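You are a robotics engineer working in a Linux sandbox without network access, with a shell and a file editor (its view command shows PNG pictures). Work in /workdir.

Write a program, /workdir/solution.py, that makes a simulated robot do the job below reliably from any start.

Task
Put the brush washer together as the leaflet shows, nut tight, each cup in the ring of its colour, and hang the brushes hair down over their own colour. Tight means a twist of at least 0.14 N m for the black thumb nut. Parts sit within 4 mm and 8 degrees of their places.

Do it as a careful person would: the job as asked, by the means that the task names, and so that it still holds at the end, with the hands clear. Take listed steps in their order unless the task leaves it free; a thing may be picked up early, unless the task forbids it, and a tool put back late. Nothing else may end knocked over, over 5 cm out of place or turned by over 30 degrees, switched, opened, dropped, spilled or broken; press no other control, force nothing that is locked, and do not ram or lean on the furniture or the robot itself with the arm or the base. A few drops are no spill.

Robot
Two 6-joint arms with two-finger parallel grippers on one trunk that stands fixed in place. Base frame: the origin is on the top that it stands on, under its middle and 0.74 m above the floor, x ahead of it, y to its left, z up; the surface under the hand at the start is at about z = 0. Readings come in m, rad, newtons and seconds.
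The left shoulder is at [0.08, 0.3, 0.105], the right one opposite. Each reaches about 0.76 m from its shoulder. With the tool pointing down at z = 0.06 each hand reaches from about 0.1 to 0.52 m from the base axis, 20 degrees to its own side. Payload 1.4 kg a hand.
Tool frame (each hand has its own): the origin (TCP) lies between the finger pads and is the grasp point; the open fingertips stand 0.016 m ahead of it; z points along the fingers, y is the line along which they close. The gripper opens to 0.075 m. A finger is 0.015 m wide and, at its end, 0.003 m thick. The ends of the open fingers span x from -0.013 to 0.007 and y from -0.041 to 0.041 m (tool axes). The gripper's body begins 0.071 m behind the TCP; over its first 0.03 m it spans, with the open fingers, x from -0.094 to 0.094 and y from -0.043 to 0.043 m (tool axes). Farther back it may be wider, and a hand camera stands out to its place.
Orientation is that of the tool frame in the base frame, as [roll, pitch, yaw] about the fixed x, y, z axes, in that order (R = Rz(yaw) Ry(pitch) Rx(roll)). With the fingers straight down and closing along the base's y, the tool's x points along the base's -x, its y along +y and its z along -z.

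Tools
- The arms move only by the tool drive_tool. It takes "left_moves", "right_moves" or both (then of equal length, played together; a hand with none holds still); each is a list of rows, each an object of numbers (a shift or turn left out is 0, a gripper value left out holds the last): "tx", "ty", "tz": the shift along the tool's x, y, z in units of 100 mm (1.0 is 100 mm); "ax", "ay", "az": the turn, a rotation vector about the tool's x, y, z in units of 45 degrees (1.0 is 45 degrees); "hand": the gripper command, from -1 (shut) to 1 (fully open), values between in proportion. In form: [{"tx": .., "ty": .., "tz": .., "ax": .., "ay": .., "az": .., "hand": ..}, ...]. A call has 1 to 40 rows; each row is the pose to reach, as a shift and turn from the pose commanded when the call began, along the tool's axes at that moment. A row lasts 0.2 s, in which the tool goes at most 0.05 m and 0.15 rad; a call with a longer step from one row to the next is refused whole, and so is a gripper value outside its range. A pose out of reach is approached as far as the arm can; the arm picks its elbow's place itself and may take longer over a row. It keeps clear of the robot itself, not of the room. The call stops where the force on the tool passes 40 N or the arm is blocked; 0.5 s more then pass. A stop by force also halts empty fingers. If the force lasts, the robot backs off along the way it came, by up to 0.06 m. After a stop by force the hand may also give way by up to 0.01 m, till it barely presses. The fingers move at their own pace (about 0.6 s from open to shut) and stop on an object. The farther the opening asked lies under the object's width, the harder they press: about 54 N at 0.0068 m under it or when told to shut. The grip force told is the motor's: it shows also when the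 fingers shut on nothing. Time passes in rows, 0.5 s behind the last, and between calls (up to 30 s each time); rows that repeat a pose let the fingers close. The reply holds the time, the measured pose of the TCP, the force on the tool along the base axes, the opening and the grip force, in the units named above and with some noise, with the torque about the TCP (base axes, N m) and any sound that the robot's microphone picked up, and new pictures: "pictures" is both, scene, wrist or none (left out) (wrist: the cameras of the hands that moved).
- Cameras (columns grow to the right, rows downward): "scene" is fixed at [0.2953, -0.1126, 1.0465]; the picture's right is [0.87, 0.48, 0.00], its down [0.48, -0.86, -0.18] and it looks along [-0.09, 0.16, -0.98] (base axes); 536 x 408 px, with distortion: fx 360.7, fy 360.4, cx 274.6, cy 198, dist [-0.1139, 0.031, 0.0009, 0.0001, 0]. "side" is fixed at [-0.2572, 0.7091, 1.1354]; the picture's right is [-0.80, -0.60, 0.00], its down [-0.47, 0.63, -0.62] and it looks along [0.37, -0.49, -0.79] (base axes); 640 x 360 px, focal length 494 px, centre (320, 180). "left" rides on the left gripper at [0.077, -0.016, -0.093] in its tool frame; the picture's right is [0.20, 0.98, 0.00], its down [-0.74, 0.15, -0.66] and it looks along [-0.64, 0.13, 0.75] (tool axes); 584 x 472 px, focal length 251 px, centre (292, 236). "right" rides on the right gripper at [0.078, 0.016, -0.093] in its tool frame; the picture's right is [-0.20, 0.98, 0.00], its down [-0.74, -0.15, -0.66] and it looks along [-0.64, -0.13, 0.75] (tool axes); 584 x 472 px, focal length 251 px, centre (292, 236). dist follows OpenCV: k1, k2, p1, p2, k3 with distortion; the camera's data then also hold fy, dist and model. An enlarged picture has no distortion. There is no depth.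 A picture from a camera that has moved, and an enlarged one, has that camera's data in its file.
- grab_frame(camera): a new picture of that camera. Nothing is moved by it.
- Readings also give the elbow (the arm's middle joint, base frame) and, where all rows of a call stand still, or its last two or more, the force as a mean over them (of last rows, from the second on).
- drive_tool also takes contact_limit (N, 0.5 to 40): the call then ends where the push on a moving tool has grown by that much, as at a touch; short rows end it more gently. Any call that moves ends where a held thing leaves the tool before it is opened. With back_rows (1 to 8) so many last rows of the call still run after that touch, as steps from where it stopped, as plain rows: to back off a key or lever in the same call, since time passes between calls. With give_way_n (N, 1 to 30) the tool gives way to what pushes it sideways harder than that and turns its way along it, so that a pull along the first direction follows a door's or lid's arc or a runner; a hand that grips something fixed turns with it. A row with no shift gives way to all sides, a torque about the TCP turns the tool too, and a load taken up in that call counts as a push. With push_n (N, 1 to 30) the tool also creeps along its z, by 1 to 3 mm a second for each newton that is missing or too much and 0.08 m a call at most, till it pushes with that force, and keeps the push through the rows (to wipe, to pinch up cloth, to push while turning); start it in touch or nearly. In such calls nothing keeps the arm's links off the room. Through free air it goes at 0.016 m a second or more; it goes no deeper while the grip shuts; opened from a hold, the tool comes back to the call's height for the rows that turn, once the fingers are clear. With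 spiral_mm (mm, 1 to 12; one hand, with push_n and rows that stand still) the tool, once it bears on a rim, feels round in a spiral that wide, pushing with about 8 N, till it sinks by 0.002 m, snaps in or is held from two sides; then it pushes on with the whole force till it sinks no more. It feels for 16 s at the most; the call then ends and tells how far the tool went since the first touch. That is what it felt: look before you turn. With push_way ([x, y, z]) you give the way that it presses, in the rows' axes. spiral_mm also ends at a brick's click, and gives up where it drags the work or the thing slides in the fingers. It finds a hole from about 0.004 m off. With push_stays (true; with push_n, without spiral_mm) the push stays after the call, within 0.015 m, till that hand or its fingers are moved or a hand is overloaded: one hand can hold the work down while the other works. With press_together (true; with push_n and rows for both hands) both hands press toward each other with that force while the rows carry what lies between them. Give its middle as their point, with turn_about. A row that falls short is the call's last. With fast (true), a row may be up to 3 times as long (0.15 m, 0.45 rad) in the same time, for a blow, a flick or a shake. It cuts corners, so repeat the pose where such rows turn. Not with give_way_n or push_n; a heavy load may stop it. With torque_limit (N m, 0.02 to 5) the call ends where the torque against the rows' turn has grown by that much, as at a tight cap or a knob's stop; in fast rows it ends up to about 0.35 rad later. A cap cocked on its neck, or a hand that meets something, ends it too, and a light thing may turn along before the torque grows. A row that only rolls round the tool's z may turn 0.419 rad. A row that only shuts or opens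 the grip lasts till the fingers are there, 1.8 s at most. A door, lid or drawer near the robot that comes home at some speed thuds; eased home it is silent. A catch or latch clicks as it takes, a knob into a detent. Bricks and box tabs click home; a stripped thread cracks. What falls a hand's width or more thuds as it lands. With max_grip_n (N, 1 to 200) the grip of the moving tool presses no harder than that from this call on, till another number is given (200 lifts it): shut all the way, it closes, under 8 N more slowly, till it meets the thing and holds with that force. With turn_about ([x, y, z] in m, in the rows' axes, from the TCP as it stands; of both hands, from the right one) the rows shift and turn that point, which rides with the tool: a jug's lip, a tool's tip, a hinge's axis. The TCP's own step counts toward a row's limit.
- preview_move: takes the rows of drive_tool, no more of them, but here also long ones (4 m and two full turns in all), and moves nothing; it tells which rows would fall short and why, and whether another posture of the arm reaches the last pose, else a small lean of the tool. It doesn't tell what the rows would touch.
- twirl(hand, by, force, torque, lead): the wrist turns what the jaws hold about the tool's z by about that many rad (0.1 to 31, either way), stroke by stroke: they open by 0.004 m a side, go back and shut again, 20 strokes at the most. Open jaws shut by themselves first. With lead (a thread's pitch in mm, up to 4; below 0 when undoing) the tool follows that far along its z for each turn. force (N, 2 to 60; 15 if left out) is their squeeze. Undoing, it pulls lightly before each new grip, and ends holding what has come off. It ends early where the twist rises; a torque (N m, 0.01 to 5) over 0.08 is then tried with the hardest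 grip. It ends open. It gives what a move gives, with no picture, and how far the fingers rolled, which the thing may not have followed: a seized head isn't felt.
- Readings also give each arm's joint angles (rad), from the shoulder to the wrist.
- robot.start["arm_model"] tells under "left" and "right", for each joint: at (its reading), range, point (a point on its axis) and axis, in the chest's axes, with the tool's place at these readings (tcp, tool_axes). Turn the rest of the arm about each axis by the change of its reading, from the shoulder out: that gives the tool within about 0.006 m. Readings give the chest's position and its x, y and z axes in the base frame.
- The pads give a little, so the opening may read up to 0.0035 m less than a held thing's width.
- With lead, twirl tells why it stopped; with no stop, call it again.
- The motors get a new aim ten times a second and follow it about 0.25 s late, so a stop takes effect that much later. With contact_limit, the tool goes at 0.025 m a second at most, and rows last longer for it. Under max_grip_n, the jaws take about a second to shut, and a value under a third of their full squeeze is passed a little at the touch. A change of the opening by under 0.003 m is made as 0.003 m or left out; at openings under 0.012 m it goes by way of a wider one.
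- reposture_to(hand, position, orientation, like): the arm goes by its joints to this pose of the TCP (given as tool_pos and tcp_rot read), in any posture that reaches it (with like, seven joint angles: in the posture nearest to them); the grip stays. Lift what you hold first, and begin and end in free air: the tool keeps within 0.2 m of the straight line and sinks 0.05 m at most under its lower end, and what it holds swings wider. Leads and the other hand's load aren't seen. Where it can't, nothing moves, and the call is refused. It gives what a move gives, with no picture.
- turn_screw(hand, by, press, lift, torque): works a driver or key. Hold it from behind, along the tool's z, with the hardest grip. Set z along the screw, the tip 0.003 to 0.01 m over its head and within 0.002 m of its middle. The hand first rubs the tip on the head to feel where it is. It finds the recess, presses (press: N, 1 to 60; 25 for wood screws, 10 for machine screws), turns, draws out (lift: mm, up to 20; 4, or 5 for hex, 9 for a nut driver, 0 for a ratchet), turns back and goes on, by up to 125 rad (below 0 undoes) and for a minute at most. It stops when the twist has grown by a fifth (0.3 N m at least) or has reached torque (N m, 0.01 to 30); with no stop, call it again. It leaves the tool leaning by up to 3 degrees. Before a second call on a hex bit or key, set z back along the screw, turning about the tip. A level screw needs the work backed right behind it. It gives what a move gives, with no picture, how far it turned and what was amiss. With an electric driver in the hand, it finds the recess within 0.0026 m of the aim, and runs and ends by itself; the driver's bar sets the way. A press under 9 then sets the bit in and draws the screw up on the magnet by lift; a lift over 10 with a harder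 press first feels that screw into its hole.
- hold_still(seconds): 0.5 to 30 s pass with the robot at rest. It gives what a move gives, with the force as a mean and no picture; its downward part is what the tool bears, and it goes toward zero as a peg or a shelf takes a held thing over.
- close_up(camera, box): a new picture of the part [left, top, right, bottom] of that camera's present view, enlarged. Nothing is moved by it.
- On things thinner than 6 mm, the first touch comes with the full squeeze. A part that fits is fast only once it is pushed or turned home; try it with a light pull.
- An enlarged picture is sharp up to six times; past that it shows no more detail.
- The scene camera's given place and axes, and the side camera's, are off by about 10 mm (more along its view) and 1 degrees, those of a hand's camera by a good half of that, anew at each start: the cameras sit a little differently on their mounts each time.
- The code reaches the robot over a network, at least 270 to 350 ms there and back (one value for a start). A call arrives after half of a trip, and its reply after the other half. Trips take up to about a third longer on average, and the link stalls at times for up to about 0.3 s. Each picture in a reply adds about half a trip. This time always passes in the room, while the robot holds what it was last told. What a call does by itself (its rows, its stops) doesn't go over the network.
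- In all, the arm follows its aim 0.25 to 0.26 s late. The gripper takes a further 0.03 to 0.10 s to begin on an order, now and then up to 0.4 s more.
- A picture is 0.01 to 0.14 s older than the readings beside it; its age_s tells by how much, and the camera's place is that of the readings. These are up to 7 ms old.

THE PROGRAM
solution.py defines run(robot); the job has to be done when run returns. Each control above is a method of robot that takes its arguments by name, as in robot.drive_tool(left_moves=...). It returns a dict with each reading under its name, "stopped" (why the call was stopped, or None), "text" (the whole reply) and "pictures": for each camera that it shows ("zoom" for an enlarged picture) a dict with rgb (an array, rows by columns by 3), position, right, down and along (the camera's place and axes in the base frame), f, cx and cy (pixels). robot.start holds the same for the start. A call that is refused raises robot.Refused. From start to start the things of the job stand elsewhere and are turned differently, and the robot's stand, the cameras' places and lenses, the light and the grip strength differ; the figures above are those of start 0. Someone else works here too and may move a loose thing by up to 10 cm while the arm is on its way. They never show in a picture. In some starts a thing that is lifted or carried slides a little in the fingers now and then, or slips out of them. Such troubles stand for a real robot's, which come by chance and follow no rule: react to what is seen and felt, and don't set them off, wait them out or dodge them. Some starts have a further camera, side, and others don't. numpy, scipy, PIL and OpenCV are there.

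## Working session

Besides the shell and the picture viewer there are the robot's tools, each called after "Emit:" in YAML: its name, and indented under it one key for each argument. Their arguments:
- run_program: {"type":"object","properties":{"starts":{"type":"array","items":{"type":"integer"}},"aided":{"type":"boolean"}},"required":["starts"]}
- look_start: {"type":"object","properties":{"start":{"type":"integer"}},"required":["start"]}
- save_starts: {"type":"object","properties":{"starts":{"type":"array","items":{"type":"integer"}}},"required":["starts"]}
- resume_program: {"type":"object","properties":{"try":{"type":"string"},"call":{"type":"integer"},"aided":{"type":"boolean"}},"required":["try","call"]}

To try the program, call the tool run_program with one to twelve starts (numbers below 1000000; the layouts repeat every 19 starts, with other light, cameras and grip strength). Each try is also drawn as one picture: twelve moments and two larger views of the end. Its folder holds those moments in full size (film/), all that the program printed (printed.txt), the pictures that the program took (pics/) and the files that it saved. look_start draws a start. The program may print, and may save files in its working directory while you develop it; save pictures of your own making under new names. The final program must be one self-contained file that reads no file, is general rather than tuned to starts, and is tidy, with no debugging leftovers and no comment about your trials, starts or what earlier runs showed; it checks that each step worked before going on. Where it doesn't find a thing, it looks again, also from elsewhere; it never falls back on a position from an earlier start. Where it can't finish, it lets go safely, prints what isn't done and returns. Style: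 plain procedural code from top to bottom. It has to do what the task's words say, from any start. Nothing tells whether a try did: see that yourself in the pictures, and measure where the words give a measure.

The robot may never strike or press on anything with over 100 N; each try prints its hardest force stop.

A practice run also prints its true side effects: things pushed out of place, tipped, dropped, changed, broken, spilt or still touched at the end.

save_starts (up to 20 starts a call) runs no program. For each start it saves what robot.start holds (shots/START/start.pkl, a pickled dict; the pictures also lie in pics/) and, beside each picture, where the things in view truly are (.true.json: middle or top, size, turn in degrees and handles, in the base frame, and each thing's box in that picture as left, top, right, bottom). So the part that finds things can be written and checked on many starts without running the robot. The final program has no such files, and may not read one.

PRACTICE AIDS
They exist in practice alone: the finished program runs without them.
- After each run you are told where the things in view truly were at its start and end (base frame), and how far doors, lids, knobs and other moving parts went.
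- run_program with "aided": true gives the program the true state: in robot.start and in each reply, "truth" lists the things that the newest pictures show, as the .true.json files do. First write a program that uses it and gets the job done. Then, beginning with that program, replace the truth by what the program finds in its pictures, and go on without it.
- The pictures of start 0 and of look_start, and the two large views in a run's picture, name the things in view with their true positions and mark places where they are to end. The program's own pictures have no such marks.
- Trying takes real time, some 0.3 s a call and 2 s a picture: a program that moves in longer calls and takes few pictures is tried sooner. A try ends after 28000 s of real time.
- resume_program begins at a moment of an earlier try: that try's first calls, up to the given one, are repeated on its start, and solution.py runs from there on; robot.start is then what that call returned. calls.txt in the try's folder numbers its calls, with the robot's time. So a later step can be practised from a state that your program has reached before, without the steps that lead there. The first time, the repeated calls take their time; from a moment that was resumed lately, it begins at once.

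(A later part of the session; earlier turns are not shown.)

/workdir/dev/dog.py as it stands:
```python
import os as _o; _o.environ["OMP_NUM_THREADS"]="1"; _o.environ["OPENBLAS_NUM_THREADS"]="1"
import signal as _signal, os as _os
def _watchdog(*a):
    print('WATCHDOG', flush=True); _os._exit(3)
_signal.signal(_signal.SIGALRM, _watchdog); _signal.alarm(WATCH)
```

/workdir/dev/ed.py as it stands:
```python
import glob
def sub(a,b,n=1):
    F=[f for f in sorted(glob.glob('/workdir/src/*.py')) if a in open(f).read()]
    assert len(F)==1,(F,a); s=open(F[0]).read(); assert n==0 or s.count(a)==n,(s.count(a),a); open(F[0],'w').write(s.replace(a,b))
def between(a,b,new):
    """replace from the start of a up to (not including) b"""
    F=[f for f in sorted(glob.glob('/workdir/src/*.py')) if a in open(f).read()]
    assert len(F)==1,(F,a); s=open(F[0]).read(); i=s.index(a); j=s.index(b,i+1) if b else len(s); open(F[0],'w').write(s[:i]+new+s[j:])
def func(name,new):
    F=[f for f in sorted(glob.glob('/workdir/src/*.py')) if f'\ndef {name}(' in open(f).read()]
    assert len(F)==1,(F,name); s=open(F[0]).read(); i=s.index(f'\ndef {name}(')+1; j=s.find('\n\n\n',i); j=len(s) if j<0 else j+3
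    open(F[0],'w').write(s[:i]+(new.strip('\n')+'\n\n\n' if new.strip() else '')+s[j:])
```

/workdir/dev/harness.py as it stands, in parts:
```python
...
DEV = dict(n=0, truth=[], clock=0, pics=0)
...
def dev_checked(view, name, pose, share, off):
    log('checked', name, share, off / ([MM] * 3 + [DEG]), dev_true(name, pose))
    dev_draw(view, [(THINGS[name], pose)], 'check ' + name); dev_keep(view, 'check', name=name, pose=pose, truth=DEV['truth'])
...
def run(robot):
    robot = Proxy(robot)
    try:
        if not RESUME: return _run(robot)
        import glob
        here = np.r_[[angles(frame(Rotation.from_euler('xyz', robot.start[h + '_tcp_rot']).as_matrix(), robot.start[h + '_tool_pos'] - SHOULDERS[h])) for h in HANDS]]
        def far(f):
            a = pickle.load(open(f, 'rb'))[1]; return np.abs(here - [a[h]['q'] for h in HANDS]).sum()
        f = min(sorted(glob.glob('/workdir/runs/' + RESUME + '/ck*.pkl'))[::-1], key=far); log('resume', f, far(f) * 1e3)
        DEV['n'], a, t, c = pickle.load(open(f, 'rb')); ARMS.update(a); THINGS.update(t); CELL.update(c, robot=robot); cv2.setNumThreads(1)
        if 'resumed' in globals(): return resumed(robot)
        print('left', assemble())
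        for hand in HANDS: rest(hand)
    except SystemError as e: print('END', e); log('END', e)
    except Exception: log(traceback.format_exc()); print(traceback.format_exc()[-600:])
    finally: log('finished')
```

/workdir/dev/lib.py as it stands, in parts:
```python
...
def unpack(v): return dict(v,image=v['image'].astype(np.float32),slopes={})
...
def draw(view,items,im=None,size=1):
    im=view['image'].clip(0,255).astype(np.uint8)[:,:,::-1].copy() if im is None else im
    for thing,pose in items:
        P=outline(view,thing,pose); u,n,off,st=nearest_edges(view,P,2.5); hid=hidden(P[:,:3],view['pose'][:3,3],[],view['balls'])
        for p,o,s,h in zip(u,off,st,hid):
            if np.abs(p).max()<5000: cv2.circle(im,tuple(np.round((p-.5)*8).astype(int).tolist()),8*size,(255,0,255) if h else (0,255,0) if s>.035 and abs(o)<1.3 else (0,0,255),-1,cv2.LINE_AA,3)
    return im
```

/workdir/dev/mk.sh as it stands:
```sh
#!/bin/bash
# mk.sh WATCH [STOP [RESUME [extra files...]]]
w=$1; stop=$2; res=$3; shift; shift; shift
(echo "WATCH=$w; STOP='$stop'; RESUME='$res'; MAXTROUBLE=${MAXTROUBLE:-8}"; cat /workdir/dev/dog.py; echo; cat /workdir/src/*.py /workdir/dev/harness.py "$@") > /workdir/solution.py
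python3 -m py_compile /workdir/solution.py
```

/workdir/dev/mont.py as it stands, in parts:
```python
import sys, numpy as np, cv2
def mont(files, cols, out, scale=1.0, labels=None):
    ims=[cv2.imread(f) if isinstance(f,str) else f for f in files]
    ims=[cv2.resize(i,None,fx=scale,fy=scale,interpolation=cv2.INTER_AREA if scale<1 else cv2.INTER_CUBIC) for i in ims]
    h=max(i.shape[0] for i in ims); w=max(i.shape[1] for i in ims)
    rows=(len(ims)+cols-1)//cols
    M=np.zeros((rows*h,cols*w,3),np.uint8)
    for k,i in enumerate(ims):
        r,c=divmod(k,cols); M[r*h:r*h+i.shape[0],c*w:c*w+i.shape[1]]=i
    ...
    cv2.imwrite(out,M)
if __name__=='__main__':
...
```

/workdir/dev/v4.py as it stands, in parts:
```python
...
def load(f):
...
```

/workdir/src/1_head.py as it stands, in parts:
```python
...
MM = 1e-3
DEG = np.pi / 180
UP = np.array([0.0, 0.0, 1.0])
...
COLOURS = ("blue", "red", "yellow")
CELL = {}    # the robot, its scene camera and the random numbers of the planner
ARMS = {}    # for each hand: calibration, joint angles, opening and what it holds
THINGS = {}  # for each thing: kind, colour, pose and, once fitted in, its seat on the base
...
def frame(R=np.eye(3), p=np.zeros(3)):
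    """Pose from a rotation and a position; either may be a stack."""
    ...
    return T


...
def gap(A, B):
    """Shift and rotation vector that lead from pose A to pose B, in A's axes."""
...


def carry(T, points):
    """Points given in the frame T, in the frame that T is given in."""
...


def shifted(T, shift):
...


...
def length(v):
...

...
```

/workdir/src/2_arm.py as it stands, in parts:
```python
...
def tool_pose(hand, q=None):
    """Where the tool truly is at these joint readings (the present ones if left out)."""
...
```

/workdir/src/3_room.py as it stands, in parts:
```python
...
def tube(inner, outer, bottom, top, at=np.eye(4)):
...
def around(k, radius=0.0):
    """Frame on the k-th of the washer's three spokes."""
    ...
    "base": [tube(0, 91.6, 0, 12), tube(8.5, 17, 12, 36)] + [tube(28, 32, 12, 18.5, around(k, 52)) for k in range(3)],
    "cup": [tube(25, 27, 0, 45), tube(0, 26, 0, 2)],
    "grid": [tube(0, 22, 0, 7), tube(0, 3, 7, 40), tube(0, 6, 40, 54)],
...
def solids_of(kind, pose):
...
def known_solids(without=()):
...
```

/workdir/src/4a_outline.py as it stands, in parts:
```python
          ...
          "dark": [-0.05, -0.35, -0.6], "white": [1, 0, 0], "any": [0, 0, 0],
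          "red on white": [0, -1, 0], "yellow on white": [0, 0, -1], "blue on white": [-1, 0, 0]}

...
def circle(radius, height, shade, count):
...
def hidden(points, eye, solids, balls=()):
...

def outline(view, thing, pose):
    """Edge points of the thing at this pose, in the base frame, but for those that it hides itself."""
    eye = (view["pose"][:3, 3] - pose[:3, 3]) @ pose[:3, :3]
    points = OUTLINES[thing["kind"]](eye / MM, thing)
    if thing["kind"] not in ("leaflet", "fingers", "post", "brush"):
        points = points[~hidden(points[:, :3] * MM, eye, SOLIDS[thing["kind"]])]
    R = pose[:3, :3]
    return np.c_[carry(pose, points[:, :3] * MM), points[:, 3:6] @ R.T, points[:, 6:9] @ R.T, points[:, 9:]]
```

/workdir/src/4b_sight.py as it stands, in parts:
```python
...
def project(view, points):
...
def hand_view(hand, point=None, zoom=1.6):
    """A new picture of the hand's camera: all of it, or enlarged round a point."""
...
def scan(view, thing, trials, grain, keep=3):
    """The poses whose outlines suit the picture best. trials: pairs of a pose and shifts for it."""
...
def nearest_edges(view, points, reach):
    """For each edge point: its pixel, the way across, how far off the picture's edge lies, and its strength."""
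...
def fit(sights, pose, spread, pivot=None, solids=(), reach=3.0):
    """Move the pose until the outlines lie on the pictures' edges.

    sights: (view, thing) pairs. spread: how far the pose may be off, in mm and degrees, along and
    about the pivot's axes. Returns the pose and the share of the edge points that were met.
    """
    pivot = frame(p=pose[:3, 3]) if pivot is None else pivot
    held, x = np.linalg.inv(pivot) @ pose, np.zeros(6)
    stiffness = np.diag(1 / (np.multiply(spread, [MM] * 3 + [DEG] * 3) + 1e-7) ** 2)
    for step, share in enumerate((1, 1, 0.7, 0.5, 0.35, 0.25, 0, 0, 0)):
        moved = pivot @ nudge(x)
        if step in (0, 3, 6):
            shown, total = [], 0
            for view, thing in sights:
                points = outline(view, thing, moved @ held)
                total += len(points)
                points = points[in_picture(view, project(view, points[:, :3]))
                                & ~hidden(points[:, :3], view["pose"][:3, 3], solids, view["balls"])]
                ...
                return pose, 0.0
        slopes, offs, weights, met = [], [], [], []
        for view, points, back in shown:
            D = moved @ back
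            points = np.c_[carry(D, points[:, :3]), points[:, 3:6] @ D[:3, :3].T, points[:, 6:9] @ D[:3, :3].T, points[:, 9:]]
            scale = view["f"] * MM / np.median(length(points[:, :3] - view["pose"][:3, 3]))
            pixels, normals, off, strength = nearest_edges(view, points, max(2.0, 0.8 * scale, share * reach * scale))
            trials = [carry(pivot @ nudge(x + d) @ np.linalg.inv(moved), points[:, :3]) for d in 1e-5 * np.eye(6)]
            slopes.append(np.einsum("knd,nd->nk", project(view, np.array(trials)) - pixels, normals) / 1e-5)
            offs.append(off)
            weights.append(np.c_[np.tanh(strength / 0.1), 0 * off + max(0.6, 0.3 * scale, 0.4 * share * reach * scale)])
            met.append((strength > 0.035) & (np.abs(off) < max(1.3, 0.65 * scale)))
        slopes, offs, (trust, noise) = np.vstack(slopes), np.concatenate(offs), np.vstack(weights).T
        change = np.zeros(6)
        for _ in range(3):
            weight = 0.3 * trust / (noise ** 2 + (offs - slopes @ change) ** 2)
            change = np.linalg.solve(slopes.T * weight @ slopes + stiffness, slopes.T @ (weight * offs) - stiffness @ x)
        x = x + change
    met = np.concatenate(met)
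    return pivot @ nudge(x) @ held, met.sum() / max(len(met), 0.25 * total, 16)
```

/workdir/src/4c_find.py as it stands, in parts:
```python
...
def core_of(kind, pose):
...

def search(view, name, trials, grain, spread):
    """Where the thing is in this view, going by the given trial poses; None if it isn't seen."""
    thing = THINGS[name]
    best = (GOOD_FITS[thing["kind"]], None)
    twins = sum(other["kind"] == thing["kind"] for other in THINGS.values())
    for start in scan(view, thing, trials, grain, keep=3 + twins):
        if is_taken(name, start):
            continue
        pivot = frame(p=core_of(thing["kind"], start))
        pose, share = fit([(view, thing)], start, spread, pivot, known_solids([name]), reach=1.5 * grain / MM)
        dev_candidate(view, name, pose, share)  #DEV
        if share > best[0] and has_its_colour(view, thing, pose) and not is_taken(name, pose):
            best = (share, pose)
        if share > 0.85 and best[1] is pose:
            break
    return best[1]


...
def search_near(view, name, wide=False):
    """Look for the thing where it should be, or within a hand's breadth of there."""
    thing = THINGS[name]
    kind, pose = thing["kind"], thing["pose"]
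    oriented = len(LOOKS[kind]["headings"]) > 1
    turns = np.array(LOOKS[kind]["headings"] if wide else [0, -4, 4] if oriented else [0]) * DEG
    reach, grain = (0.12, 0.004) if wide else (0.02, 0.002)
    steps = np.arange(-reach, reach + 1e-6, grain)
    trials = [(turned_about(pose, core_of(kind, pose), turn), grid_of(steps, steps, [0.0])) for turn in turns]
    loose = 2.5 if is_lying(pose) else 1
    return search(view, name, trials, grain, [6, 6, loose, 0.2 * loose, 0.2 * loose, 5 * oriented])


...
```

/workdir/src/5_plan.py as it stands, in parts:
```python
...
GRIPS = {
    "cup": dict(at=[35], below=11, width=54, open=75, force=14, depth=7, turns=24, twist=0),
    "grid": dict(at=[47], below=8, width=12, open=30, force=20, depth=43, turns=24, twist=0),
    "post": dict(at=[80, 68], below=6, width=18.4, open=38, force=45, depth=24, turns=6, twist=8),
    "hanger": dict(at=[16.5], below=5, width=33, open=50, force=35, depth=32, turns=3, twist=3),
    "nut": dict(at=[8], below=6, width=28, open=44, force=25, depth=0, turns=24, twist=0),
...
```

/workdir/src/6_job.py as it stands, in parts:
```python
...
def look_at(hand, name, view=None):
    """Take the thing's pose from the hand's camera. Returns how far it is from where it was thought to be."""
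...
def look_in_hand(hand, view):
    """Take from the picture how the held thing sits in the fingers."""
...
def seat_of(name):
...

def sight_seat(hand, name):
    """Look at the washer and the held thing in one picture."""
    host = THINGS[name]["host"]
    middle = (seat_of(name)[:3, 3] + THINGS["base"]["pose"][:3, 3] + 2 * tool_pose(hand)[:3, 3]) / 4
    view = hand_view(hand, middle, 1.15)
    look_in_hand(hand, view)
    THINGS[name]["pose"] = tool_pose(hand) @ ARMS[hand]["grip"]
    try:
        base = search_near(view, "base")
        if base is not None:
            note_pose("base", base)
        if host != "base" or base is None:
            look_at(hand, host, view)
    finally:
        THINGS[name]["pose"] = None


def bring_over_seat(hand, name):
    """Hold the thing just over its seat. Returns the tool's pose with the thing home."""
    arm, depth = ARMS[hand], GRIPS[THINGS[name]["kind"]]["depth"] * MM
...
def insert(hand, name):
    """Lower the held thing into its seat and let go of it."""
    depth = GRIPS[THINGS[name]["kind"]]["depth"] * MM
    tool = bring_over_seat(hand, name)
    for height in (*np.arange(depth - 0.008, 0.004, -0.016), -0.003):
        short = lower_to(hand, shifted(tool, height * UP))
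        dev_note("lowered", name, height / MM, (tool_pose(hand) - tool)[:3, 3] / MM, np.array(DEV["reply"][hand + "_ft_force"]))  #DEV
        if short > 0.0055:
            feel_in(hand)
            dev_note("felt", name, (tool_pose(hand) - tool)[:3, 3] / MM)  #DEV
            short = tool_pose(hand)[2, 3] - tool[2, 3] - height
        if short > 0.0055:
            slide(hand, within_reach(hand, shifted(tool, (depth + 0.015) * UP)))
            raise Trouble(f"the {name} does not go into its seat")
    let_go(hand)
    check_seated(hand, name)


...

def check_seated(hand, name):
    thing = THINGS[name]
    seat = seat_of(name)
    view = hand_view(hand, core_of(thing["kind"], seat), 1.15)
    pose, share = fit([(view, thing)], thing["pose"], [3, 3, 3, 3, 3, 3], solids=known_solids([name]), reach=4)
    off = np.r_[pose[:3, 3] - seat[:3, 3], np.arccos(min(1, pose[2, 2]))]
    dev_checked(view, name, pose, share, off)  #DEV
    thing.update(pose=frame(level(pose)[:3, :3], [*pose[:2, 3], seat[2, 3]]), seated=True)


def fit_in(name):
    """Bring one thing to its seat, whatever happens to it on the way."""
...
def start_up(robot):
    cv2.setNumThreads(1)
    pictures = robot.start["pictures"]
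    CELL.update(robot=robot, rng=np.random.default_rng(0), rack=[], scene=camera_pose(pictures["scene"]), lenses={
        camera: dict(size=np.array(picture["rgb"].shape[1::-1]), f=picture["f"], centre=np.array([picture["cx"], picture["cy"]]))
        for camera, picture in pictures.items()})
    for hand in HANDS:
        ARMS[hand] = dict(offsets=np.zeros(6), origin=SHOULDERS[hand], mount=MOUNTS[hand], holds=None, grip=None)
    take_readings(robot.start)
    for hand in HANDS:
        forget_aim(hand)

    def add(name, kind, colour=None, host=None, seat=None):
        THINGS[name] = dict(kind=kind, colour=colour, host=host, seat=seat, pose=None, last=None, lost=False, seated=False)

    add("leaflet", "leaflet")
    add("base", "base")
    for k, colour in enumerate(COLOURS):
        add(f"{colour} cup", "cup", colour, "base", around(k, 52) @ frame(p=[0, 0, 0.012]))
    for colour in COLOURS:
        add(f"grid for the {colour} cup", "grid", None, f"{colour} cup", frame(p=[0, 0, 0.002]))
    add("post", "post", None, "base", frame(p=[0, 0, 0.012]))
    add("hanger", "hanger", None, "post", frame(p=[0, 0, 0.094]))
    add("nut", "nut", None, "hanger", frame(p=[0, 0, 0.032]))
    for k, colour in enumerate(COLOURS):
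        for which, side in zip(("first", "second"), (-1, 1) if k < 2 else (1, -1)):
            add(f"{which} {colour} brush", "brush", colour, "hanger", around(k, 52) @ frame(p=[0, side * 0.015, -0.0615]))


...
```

View /workdir/view/a.png

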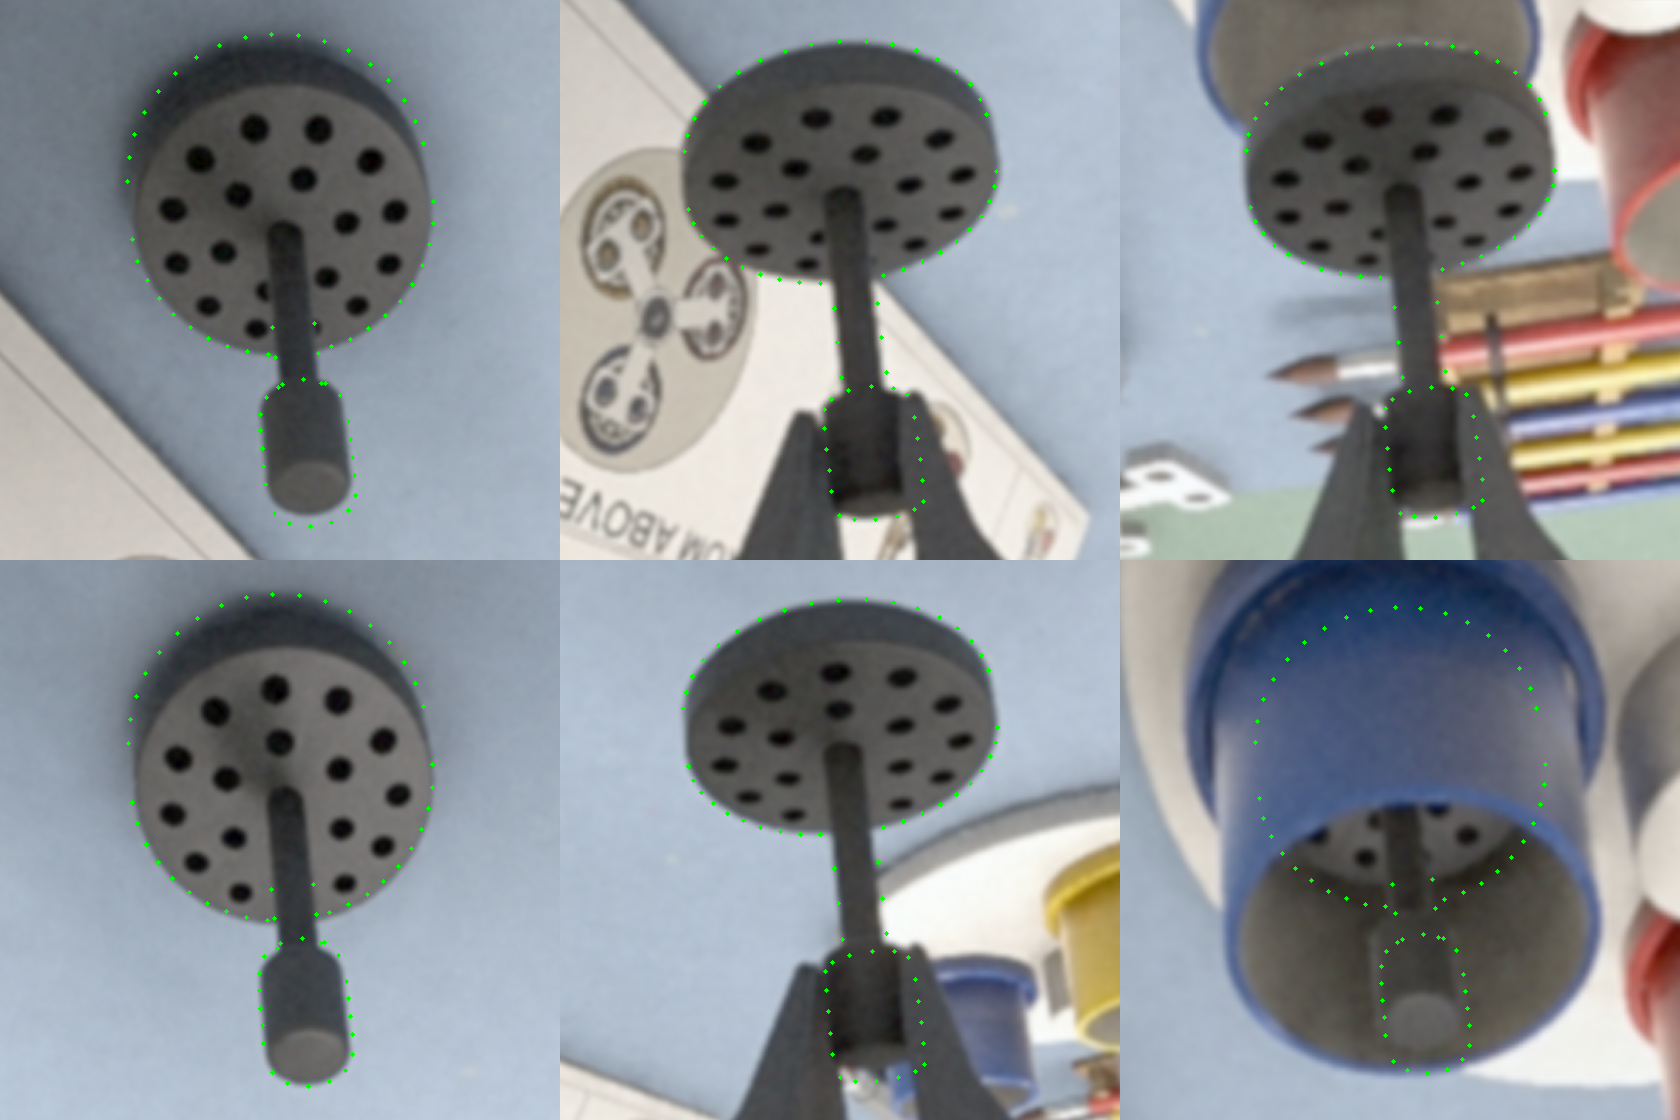

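```bash
cd /workdir; cat > /tmp/e.py <<'E'
import sys; sys.path.insert(0,'/workdir/dev')
from ed import *
sub('''          "red on white": [0, -1, 0], "yellow on white": [0, 0, -1], "blue on white": [-1, 0, 0]}''',
'''          "red on white": [0.2, -0.9, 0], "yellow on white": [0, 0.2, -0.9], "blue on white": [-0.9, 0, 0.2]}''')
sub('''def outline(view, thing, pose):''','''def part_outline(view, thing, pose):''')
sub('''    return np.c_[carry(pose, points[:, :3] * MM), points[:, 3:6] @ R.T, points[:, 6:9] @ R.T, points[:, 9:]]
''','''    return np.c_[carry(pose, points[:, :3] * MM), points[:, 3:6] @ R.T, points[:, 6:9] @ R.T, points[:, 9:]]


def outline(view, thing, pose):
    """The thing's edge points; those of the base take in the cups that stand on it."""
    points, solids = [part_outline(view, thing, pose)], []
    if thing["kind"] == "base":
        for cup in THINGS.values():
            if cup["kind"] == "cup" and cup["seated"]:
                points.append(part_outline(view, cup, pose @ cup["seat"]))
                solids += solids_of("cup", pose @ cup["seat"])
    points = np.vstack(points)
    return points[~hidden(points[:, :3], view["pose"][:3, 3], solids + solids_of("base", pose))] if solids else points
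''')
sub('''    stiffness = np.diag(1 / (np.multiply(spread, [MM] * 3 + [DEG] * 3) + 1e-7) ** 2)
''','''    # The seventh unknown is by how many pixels blur and glare make the thing look fatter.
    stiffness = np.diag(1 / np.r_[np.multiply(spread, [MM] * 3 + [DEG] * 3) + 1e-7, 0.7] ** 2)
''')
sub('''            slopes.append(np.einsum("knd,nd->nk", project(view, np.array(trials)) - pixels, normals) / 1e-5)
''','''            slopes.append(np.c_[np.einsum("knd,nd->nk", project(view, np.array(trials)) - pixels, normals) / 1e-5,
                                points[:, 9:].any(1)])
''')
sub('''        change = np.zeros(6)
''','''        change = np.zeros(7)
''')
sub('''slopes.T @ (weight * offs) - stiffness @ x)
        x = x + change
''','''
                                     slopes.T @ (weight * offs) - stiffness[:, :6] @ x)
        x = x + change[:6]
''')
sub("stiffness, \n","stiffness,\n")
sub('''def search(view, name, trials, grain, spread):
    """Where the thing is in this view, going by the given trial poses; None if it isn't seen."""''','''def search(view, name, trials, grain, spread, guesses=()):
    """Where the thing is in this view, going by guesses and trial poses; None if it isn't seen."""''')
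sub('''    for start in scan(view, thing, trials, grain, keep=3 + twins):''','''    for start in [*guesses, *scan(view, thing, trials, grain, keep=3 + twins)]:''')
sub("[6, 6, loose, 0.2 * loose, 0.2 * loose, 5 * oriented])","[6, 6, loose, 0.2 * loose, 0.2 * loose, 5 * oriented], [pose])")
sub('''add(f"grid for the {colour} cup", "grid", None, f"{colour} cup", frame(p=[0, 0, 0.002]))''','''add(f"grid for the {colour} cup", "grid", None, "base", around(k, 52) @ frame(p=[0, 0, 0.016]))''')
sub('''    for colour in COLOURS:
        add(f"grid''','''    for k, colour in enumerate(COLOURS):
        add(f"grid''')
sub('"grid": dict(at=[47], below=8, width=12, open=30, force=20, depth=43,','"grid": dict(at=[47], below=8, width=12, open=30, force=20, depth=41,')
sub('"cup": [tube(25, 27, 0, 45), tube(0, 26, 0, 2)]','"cup": [tube(25, 27, 0, 45), tube(0, 26, 0, 4)]')
func('sight_seat','''
def sight_seat(hand, name):
    """Look at the washer and the held thing in one picture."""
    host = THINGS[THINGS[name]["host"]]
    middle = (seat_of(name)[:3, 3] + THINGS["base"]["pose"][:3, 3] + 2 * tool_pose(hand)[:3, 3]) / 4
    view = hand_view(hand, middle, 1.15)
    look_in_hand(hand, view)
    THINGS[name]["pose"] = tool_pose(hand) @ ARMS[hand]["grip"]
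    try:
        look_at(hand, "base", view)
        if host["kind"] != "base":
            solids = known_solids([THINGS[name]["host"]])
            pose, share = fit([(view, host)], host["pose"], [1.5, 1.5, 1, 0.5, 0.5, 3], solids=solids, reach=4)
            dev_checked(view, THINGS[name]["host"], pose, share, np.r_[(pose - host["pose"])[:3, 3], gap(host["pose"], pose)[5]])  #DEV
            if share > 0.5:
                host["pose"] = pose
    finally:
        THINGS[name]["pose"] = None
''')
func('check_seated','''
def check_seated(hand, name):
    thing = THINGS[name]
    seat = seat_of(name)
    view = hand_view(hand, core_of(thing["kind"], seat), 1.15)
    turns = GRIPS[thing["kind"]]["turns"]
    pose, share = fit([(view, thing)], seat, [2, 2, 2, 2, 2, 3 * (turns < 10)], solids=known_solids([name]), reach=4)
    off = np.r_[pose[:3, 3] - seat[:3, 3], np.arccos(min(1, pose[2, 2]))]
    dev_checked(view, name, pose, share, off)  #DEV
    thing.update(pose=seat, seated=True)
''')
E
python3 /tmp/e.py
python3 - <<'E'
s=open('/workdir/dev/harness.py').read()
s=s.replace("ARMS.update(a); THINGS.update(t); CELL.update(c, robot=robot)","start_up(robot); fresh = {n: dict(host=x['host'], seat=x['seat']) for n, x in THINGS.items()}; [t[n].update(x) for n, x in fresh.items()]; ARMS.update(a); THINGS.update(t); CELL.update(c, robot=robot)")
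s=s.replace("start_up(robot); fresh","robot.start.setdefault('pictures', {}); robot.start['pictures'].setdefault('scene', dict(rgb=np.zeros((2, 2, 3)), f=1, cx=1, cy=1, right=[1, 0, 0], down=[0, 1, 0], along=[0, 0, 1], position=[0, 0, 0])); start_up(robot); fresh")
open('/workdir/dev/harness.py','w').write(s)
E
dev/mk.sh 1500 "" "011*"
```

```text
(no output)
```

Emit:
resume_program:
  try: "011_start0"
  call: 105
  aided: true

```text
start 0: the program ran to its end; ended at 576 s after 124 calls; force stops 0; side effects: fr short0 tipped; fr short0 was pushed out of place; fr short0 is still touched; picture: runs/013_start0/film.png
truly, at the start (base frame, m): brush washer base middle [0.306, 0.1, 0.018], turned -93.0 degrees; blue rinsing cup middle [0.41, -0.17, 0.023], turned 78.0 degrees; rinsing grid middle [0.192, -0.039, 0.027], turned -84.0 degrees; blue ringed brush middle [0.305, 0.317, 0.022], turned -83.0 degrees; blue ringed brush middle [0.293, 0.409, 0.022], turned -83.0 degrees; red rinsing cup middle [0.474, -0.075, 0.023], turned -148.0 degrees; rinsing grid middle [0.289, -0.131, 0.027], turned 5.0 degrees; red ringed brush middle [0.312, 0.255, 0.022], turned -83.0 degrees; red ringed brush middle [0.297, 0.378, 0.022], turned -83.0 degrees; yellow rinsing cup middle [0.153, -0.136, 0.023], turned 59.0 degrees; rinsing grid middle [0.487, -0.177, 0.027], turned 164.0 degrees; yellow ringed brush middle [0.308, 0.286, 0.022], turned -83.0 degrees; yellow ringed brush middle [0.301, 0.348, 0.022], turned -83.0 degrees; hexagonal post middle [0.447, 0.224, 0.008], turned 84.0 degrees; three-armed hanger middle [0.501, 0.397, 0.01], turned -130.0 degrees; black thumb nut middle [0.144, 0.182, 0.008], turned -5.0 degrees
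truly, at the end (base frame, m): brush washer base middle [0.306, 0.1, 0.018], turned -94.0 degrees; blue rinsing cup middle [0.358, 0.096, 0.035], turned 107.0 degrees; rinsing grid middle [0.276, 0.055, 0.043], turned -145.0 degrees; blue ringed brush middle [0.305, 0.317, 0.022], turned -83.0 degrees; blue ringed brush middle [0.293, 0.409, 0.022], turned -83.0 degrees; red rinsing cup middle [0.282, 0.146, 0.035], turned -97.0 degrees; rinsing grid middle [0.281, 0.145, 0.043], turned 1.0 degrees; red ringed brush middle [0.312, 0.255, 0.022], turned -83.0 degrees; red ringed brush middle [0.297, 0.378, 0.022], turned -83.0 degrees; yellow rinsing cup middle [0.277, 0.056, 0.035], turned 26.0 degrees; rinsing grid middle [0.358, 0.095, 0.043], turned 175.0 degrees; yellow ringed brush middle [0.308, 0.286, 0.022], turned -83.0 degrees; yellow ringed brush middle [0.301, 0.348, 0.022], turned -83.0 degrees; hexagonal post middle [0.447, 0.224, 0.008], turned 84.0 degrees; three-armed hanger middle [0.501, 0.397, 0.01], turned -130.0 degrees; black thumb nut middle [0.144, 0.182, 0.008], turned -5.0 degrees
post: the base is not where it was
post: the base is not where it was
post: the base is not where it was
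post: the base is not where it was
post: the base is not where it was
post: the base is not where it was
post: the base is not where it was
post: the base is not where it was
left ['post', 'hanger', 'nut', 'first blue brush', 'second blue brush', 'first red brush', 'second red brush', 'first yellow brush', 'second yellow brush']
```

```bash
cd /workdir; R=runs/013_start0; cat $R/log.txt | grep -v MARK | cut -c1-200 | head -70; ls $R/v*.jpg | tail -22
```

```text
[0 0s cpu1] resume /workdir/runs/011_start0/ck0105.pkl 10.01
[109 216s cpu1] seen grid for the blue cup 0.72 moved [ 3.3  1.5 -0.1] [0.1 0.  0. ] err[-2.  -2.4  1.7] tilt0
[112 224s cpu1] gripped grid for the blue cup 10.70 [ 1.1  1.3 -0.1 -0.   0.   0.3]
[114 226s cpu1] held grid for the blue cup 1.00 [ 7.5 -0.5 -7.  -0.1  0.1 -0. ] err[ 2.2  5.7 -5.1] tilt0
[116 231s cpu1] held grid for the blue cup 0.98 [ 0.2 -0.2  0.   0.1  0.2 -0. ] err[-0.7  7.3 -3.2] tilt1
[116 231s cpu2] seen base 0.77 moved [-0.8  2.4 -0.6] [ 0.  -0.1  0.8] err[-2.9  3.4 -1.2] tilt0
[116 231s cpu2] over grid for the blue cup [  1.9   2.5 -16.5   0.1  -0.9   0.5]
[122 238s cpu2] held grid for the blue cup 0.86 [ 0.5 -0.2 -0.3  0.  -0.2  0. ] err[ 0.2  7.4 -2.3] tilt0
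[122 238s cpu2] seen base 0.69 moved [ 1.5 -0.9  0.7] [-0.  -0.2 -0.3] err[-1.4  2.5 -0.5] tilt0
[122 238s cpu2] over grid for the blue cup [ 0.8 -3.   1.5 -0.6 -0.  -0.2]
[124 240s cpu2] held grid for the blue cup 0.91 [ 0.3 -0.1 -0.2 -0.   0.1  0. ] err[ 1.   6.7 -3.5] tilt0
[124 240s cpu3] seen base 0.70 moved [ 0.5 -0.5 -0.5] [-0.1 -0.  -0. ] err[-0.8  2.1 -1. ] tilt0
[124 240s cpu3] over grid for the blue cup [ 0.  -0.4  0.2  0.1  0.   0. ]
[125 242s cpu3] lowered grid for the blue cup 33.00 [ 0.2  0.4 39.2] [0.6 1.3 3.1]
[126 248s cpu3]   stop right stopped in row 2 (right hand): it sank and bears again, or is held from two sides; the commanded pose is now the measured one F [-1.1 -0.6  0.1] lag [   1.6    4.3 -164.9 
[126 248s cpu3] felt grid for the blue cup [ 0.3  4.8 -1.5]
[127 249s cpu3] lowered grid for the blue cup 17.00 [ 0.6  3.4 16.6] [-1.2 -0.4 -1.3]
[128 251s cpu3] lowered grid for the blue cup -3.00 [ 0.2  4.3 -1.3] [0.2 1.2 2.4]
[131 255s cpu3] checked grid for the blue cup 0.31 [-0.1  2.3  2.   0.8] err[-1.3  6.5  0.7] tilt0
[134 259s cpu3] seen grid for the red cup 0.84 moved [3.8 0.9 0.6] [0.1 0.  0. ] err[-0.4 -0.6  2.3] tilt0
[137 266s cpu3] gripped grid for the red cup 10.90 [2.5 0.7 2.6 0.  0.5 0.5]
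[139 268s cpu3] held grid for the red cup 0.93 [ 5.1 -0.5 -3.5 -0.1 -0.6  0. ] err[ 1.5  4.6 -1. ] tilt1
[141 274s cpu3] held grid for the red cup 0.89 [ 0.4 -0.2  0.   0.1  0.8 -0. ] err[-0.8  6.  -1.4] tilt1
[141 274s cpu4] seen base 0.64 moved [-1.3  1.3  1.5] [0.  0.1 0.4] err[-2.1  3.4  0.5] tilt0
[141 274s cpu4] over grid for the red cup [ -3.9   0.9 -15.1   0.8  -0.5   0.5]
[145 279s cpu4] held grid for the red cup 0.85 [ 0.7 -0.1 -0.3  0.1 -0.1  0. ] err[-0.4  6.6 -1. ] tilt0
[145 279s cpu4] seen base 0.64 moved [-0.1  0.1  0.4] [0.1 0.  0.1] err[-2.2  3.4  0.9] tilt0
[145 279s cpu4] over grid for the red cup [ 0.2 -0.2  2.  -0.2 -0.1  0.1]
[146 281s cpu4] lowered grid for the red cup 33.00 [-0.3  1.1 38.1] [-0.3 -0.3  3.7]
[147 283s cpu4] lowered grid for the red cup 17.00 [ 4.5  7.7 32.6] [0.  0.7 3.9]
[148 302s cpu4]   stop right None F [-2.1 -2.5  8.7] lag [  -1.    75.5 -234.7  311.4  -21.4    2.5] []
[148 302s cpu4] felt grid for the red cup [ 2.7  7.4 -3.5]
[149 304s cpu4]   stop right None F [-0.8 -1.1  7.6] lag [  0.9   6.5 -20.3  61.9  -4.8  -9.6] []
[149 304s cpu4] lowered grid for the red cup -3.00 [ 3.2  9.  -2.7] [-0.8 -1.1  7.6]
[150 305s cpu4]   stop right None F [-0.8 -0.3  5.2] lag [  0.7 -21.3  -9.5 -66.1   9.3   0.3] []
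[151 308s cpu4]   stop right None F [-0.6 -1.8 -1.7] lag [ -2.  -60.8  17.8 -57.9  16.2   1.7] []
[152 308s cpu4] checked grid for the red cup 0.47 [-0.5  2.3  2.   0.5] err[-1.5  6.8  3.1] tilt0
[155 313s cpu5] seen grid for the yellow cup 0.85 moved [0.9 3.4 0.2] [-0.1  0.1  0. ] err[-2.3  2.   2. ] tilt0
[158 320s cpu5] gripped grid for the yellow cup 10.70 [ 1.   1.6  1.9 -0.4 -0.2  0.6]
[160 322s cpu5] held grid for the yellow cup 0.87 [-0.3 -0.4 -1.3 -0.1 -1.3 -0. ] err[-2.9  3.3  1. ] tilt1
[162 329s cpu5] held grid for the yellow cup 0.64 [-0.  -0.1 -0.5  0.1 -0.5  0. ] err[-1.4  4.1 -0.9] tilt1
[162 329s cpu6] seen base 0.65 moved [-1.3 -0.  -0.6] [ 0.   0.1 -0. ] err[-3.5  3.4  0.3] tilt0
[162 329s cpu6] over grid for the yellow cup [ -2.5   0.6 -14.5   0.6  -0.1   0.1]
[164 331s cpu6] held grid for the yellow cup 0.64 [ 0.3 -0.1 -0.2  0.1 -0.2  0. ] err[-1.8  4.8 -0.8] tilt2
[164 331s cpu6] seen base 0.65 moved [0.  0.  0.2] [-0.1  0.   0. ] err[-3.4  3.4  0.5] tilt0
[164 331s cpu6] over grid for the yellow cup [-1.1 -0.1  2.7  0.3  0.5  0.1]
[165 334s cpu6] lowered grid for the yellow cup 33.00 [-0.9  1.1 32.1] [2.1 1.9 0.5]
[166 336s cpu6] lowered grid for the yellow cup 17.00 [ 1.7 -1.4 17.4] [0.6 2.3 0.7]
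[167 338s cpu6] lowered grid for the yellow cup -3.00 [-1.3 -0.1 -1.9] [0.7 1.2 3.6]
[170 341s cpu6] checked grid for the yellow cup 0.53 [-0.  -0.3 -0.1  1.7] err[-1.2  5.   0.8] tilt0
[173 346s cpu10] seen post 0.51 moved [-0.8 -5.6 -0.6] [-0.  -5.4 -0. ] err[-167.  -516.8   -0.5] tilt90
[176 356s cpu10] gripped post 17.50 [-0.2 -0.1  0.2 -0.2  0.2 -0.3]
[178 358s cpu10] held post 0.44 [ 0.1 -0.2 -0.3 -0.9 -0.  -6.9] err[-166.4 -517.6   63.1] tilt90
[180 368s cpu11] held post 0.47 [-0.2 -0.  -0.8 -0.   0.5  1.1] err[-145.7 -122.   104.9] tilt90
[180 368s cpu11] seen base 0.60 moved [-0.  -1.5  0.7] [-0.1  0.1 -1.1] err[-3.4  1.9  1.2] tilt0
[180 368s cpu11] over post [ 2.8  1.9 -7.6  1.6 -1.3 -2. ]
[184 372s cpu11] held post 0.48 [-0.4 -0.  -0.5  0.2  1.1 -0.6] err[-144.8 -124.3   96.6] tilt90
[185 372s cpu15] TROUBLE post the base is not where it was
[190 398s cpu17] held post 0.47 [-0.1  0.   0.4 -0.  -0.4  0.8] err[-145.  -126.4  103.1] tilt90
[191 398s cpu21] TROUBLE post the base is not where it was
[197 425s cpu22] held post 0.42 [ 0.2  0.   0.2 -0.1 -0.1 -0.6] err[-141.8 -125.8  105.6] tilt90
[198 425s cpu27] TROUBLE post the base is not where it was
[203 453s cpu29] held post 0.38 [ 0.1 -0.  -0.   0.1 -0.   0.5] err[-144.1 -126.9  104.1] tilt90
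[204 453s cpu34] TROUBLE post the base is not where it was
[209 480s cpu35] held post 0.45 [-0.3 -0.  -0.   0.1 -0.3 -0. ] err[-145.8 -127.2  106.1] tilt90
[210 480s cpu40] TROUBLE post the base is not where it was
[215 507s cpu41] held post 0.47 [ 0.8 -0.1 -0.3  0.2  0.1  1. ] err[-144.6 -126.5  102.9] tilt90
[216 507s cpu46] TROUBLE post the base is not where it was
[221 532s cpu47] held post 0.41 [ 0.2 -0.  -0.1 -0.   0.6 -0.4] err[-143.6 -128.3  103.3] tilt90
[222 532s cpu53] TROUBLE post the base is not where it was
runs/013_start0/v0164_seen_base.jpg
runs/013_start0/v0170_check_grid_for_the_yellow_cup.jpg
runs/013_start0/v0173_seen_post.jpg
runs/013_start0/v0178_held_post.jpg
runs/013_start0/v0180_held_post.jpg
runs/013_start0/v0180_seen_base.jpg
runs/013_start0/v0184_held_post.jpg
runs/013_start0/v0185_trouble.jpg
runs/013_start0/v0190_held_post.jpg
runs/013_start0/v0191_trouble.jpg
runs/013_start0/v0197_held_post.jpg
runs/013_start0/v0198_trouble.jpg
runs/013_start0/v0203_held_post.jpg
runs/013_start0/v0204_trouble.jpg
runs/013_start0/v0209_held_post.jpg
runs/013_start0/v0210_trouble.jpg
runs/013_start0/v0215_held_post.jpg
runs/013_start0/v0216_trouble.jpg
runs/013_start0/v0221_held_post.jpg
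runs/013_start0/v0222_trouble.jpg
runs/013_start0/v0227_held_post.jpg
runs/013_start0/v0228_trouble.jpg
```

View /workdir/runs/013_start0/film.png

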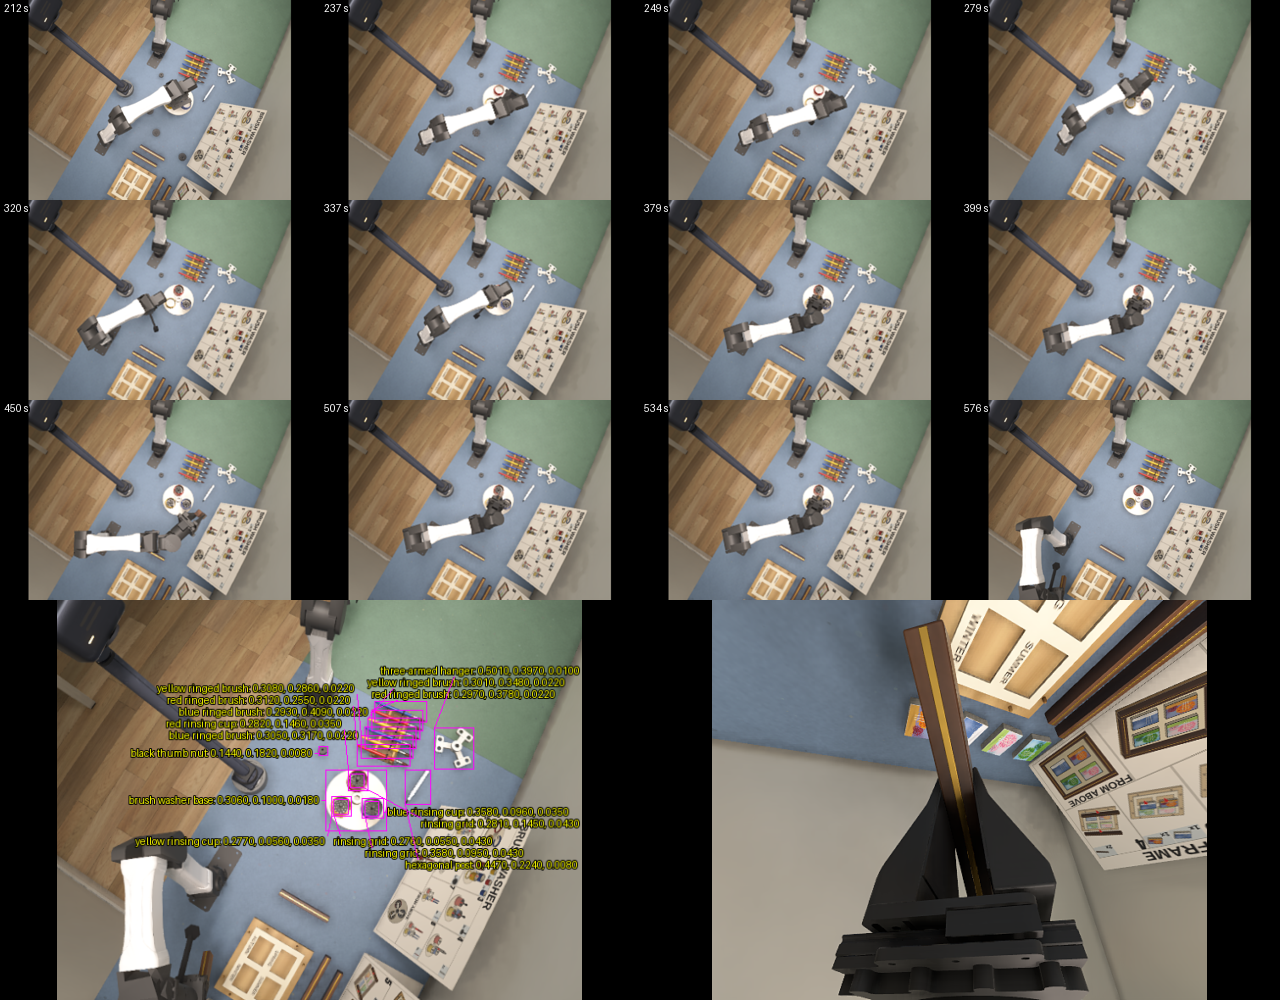

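```bash
cd /workdir; grep post runs/011_start0/cands.txt runs/011_start1/cands.txt | head; python3 - <<'E'
import cv2
a=cv2.imread('runs/011_start0/v0013_survey.jpg'); print(a.shape); cv2.imwrite('view/a.png',a[250:1224,450:1500])
E
```

```text
runs/011_start0/cands.txt:13 post 0.62 [439.1 267.2   8.2]
runs/011_start0/cands.txt:13 post 0.52 [ 223.5 -261.8    8. ]
runs/011_start0/cands.txt:13 post 0.66 [ 204.5 -308.     8.1]
runs/011_start0/cands.txt:13 post 0.65 [ 366.6 -309.2    7.9]
runs/011_start1/cands.txt:13 post 0.85 [423.2 167.6   8.7]
(1224, 1608, 3)
```

View /workdir/view/a.png

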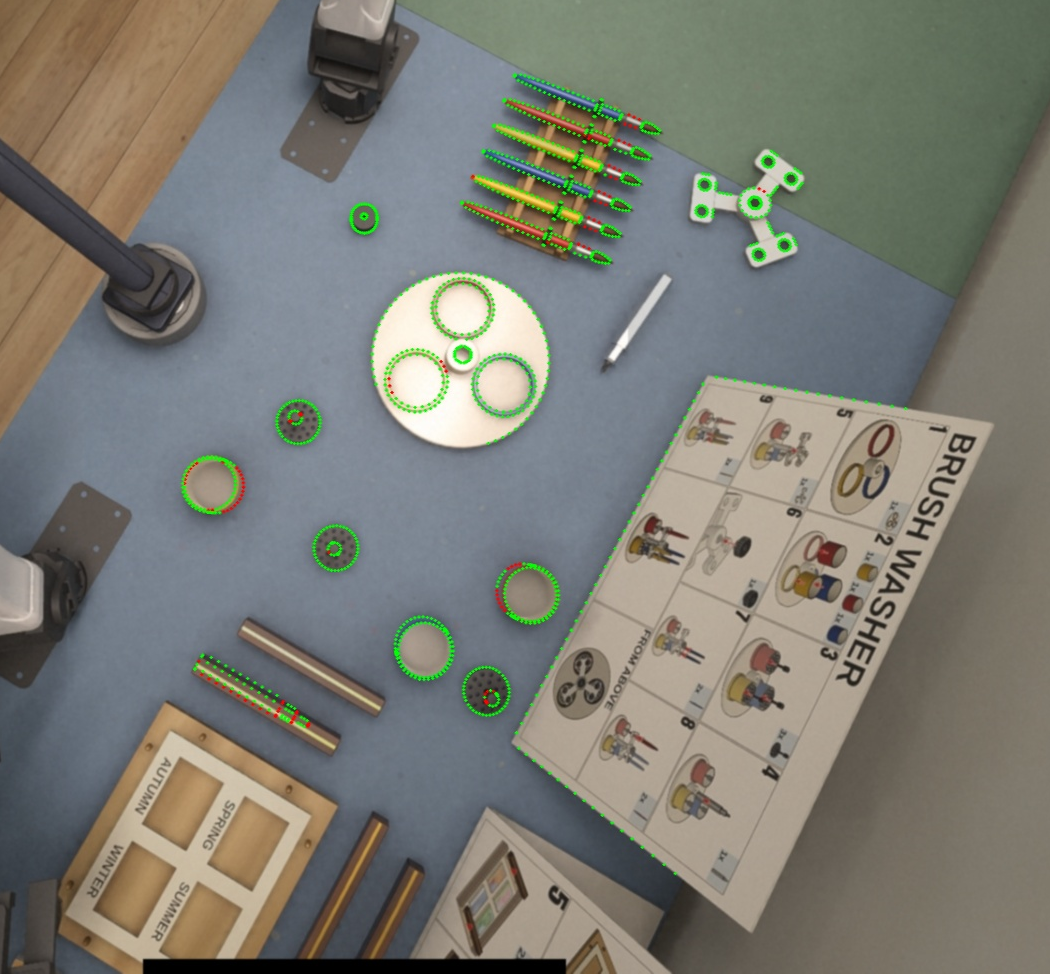

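```bash
cd /workdir; cat > dev/w2.py <<'E'
# overlay held thing at its true place (relative to the fitted base)
import sys; sys.path.insert(0,'/workdir/dev')
from lib import *
ims=[]
for f in sys.argv[1:]:
    d=pickle.load(open(f,'rb')); s=pickle.load(open(f.replace('held','seen'),'rb')); v=unpack(d['view']); th=d['THINGS'][d['name']]; THINGS.update(s['THINGS']); ARMS.update(s['ARMS'])
    tb=[t for t in d['truth'] if 'base' in t['name']][0]; B=s['pose']; err=B[:3,3]+.018*UP-tb['centre']
    c=carry(d['pose'],.027*UP); tg=min([np.array(t['centre'])+err for t in d['truth'] if 'grid' in t['name']],key=lambda p:length(p-c))
    pose=shifted(d['pose'],tg-c); print(f,(tg-c)/MM,'f',v['f'],'dist',length(c-v['pose'][:3,3]))
    P=outline(v,th,pose); u=project(v,P[:,:3]); _,_,off,st=nearest_edges(v,P,4); print(off.round(1))
    c=((u.min(0)+u.max(0))/2); h=(u.max(0)-u.min(0)).max()/2+12; k=560/(2*h)
    M=np.array([[k,0,280-k*(c[0]-.5)],[0,k,280-k*(c[1]-.5)]])
    im=cv2.warpAffine((255*(v['image']/255)**.6)[:,:,::-1],M,(560,560),flags=cv2.INTER_CUBIC).clip(0,255).astype(np.uint8)
    for p in u: cv2.circle(im,tuple(np.round(k*(p-c)+280).astype(int).tolist()),2,(0,255,0),-1)
    ims.append(im)
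    ims.append(cv2.resize(draw(v,[(THINGS['base'],B)])[:300,100:480],(560*380//300,560),interpolation=cv2.INTER_CUBIC))
cv2.imwrite('view/a.png',np.vstack([np.hstack(ims[0::2]+[np.zeros((560,(560*380//300-560)*len(ims)//2,3),np.uint8)]),np.hstack(ims[1::2])]))
E
R=runs/013_start0; python3 dev/w2.py $R/s0124_held* $R/s0145_held* $R/s0164_held*
```

```text
runs/013_start0/s0124_held.pkl [-1.91 -4.73  2.52] f 288.5 dist 0.152458439510866
[ 1.5  1.3  1.3  1.1  1.   0.9  0.7  0.4  0.2  0.  -0.2 -0.4 -0.8 -1.1 -1.6 -2.  -2.4  0.5  1.5  2.2 -0.6 -4.1 -3.   3.3  1.8 -0.2 -0.2  1.5 -3.3 -2.7 -1.7 -1.1 -0.8 -2.  -1.9  1.7  1.6  1.5 -0.7
 -1.  -1.5 -2.1 -2.3 -2.9  3.1  0.5 -0.2  1.1  1.   1.6  1.3  3.4  4.  -1.5  1.4 -0.   0.9  1.4 -2.5 -2.5 -2.6  1.5  1.6  1.6]
runs/013_start0/s0145_held.pkl [-1.96 -3.27  1.87] f 288.5 dist 0.14702163674471216
[ 0.3  0.3  0.3  0.2 -0.   0.1 -0.3 -0.6 -0.3 -0.   0.  -0.1 -0.1  2.9 -0.1 -0.5 -0.9 -3.   1.3  1.9 -2.7 -2.7 -3.7 -4.1 -4.1 -3.9 -3.4  0.8 -3.  -2.6 -2.1 -3.4  2.5  3.1 -2.1  0.6  0.5  0.4 -1.9
 -1.4 -1.5 -2.  -2.6 -0.1  0.9 -0.4 -0.2  0.5  0.9  3.4 -0.9  0.4  2.   1.1  3.8  0.2  0.6  0.3 -2.3 -1.5 -1.6  0.1  0.2  0.8]
runs/013_start0/s0164_held.pkl [-1.86 -1.4   1.31] f 288.5 dist 0.14508515156658117
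[-3.1 -1.1 -1.3  0.2  1.2 -3.7  4.   2.8  2.3  1.9  1.2 -2.9  0.9  0.5  0.   3.2 -4.5 -4.5 -2.6 -0.5 -2.2 -2.  -1.   0.2  1.6  3.8 -0.3 -0.6 -0.6 -0.1  0.  -3.4 -3.2 -3.  -2.2 -1.9 -1.5  1.4  2.5
  2.3  2.5  1.   0.  -1.1 -2.4 -2.   1.1 -3.7 -2.5  2.2  2.4  4.   0.8 -1.   1.1  1.3  2.6  2.8  2.5  2.8  2.5  1.5  2.7  3.2]
```

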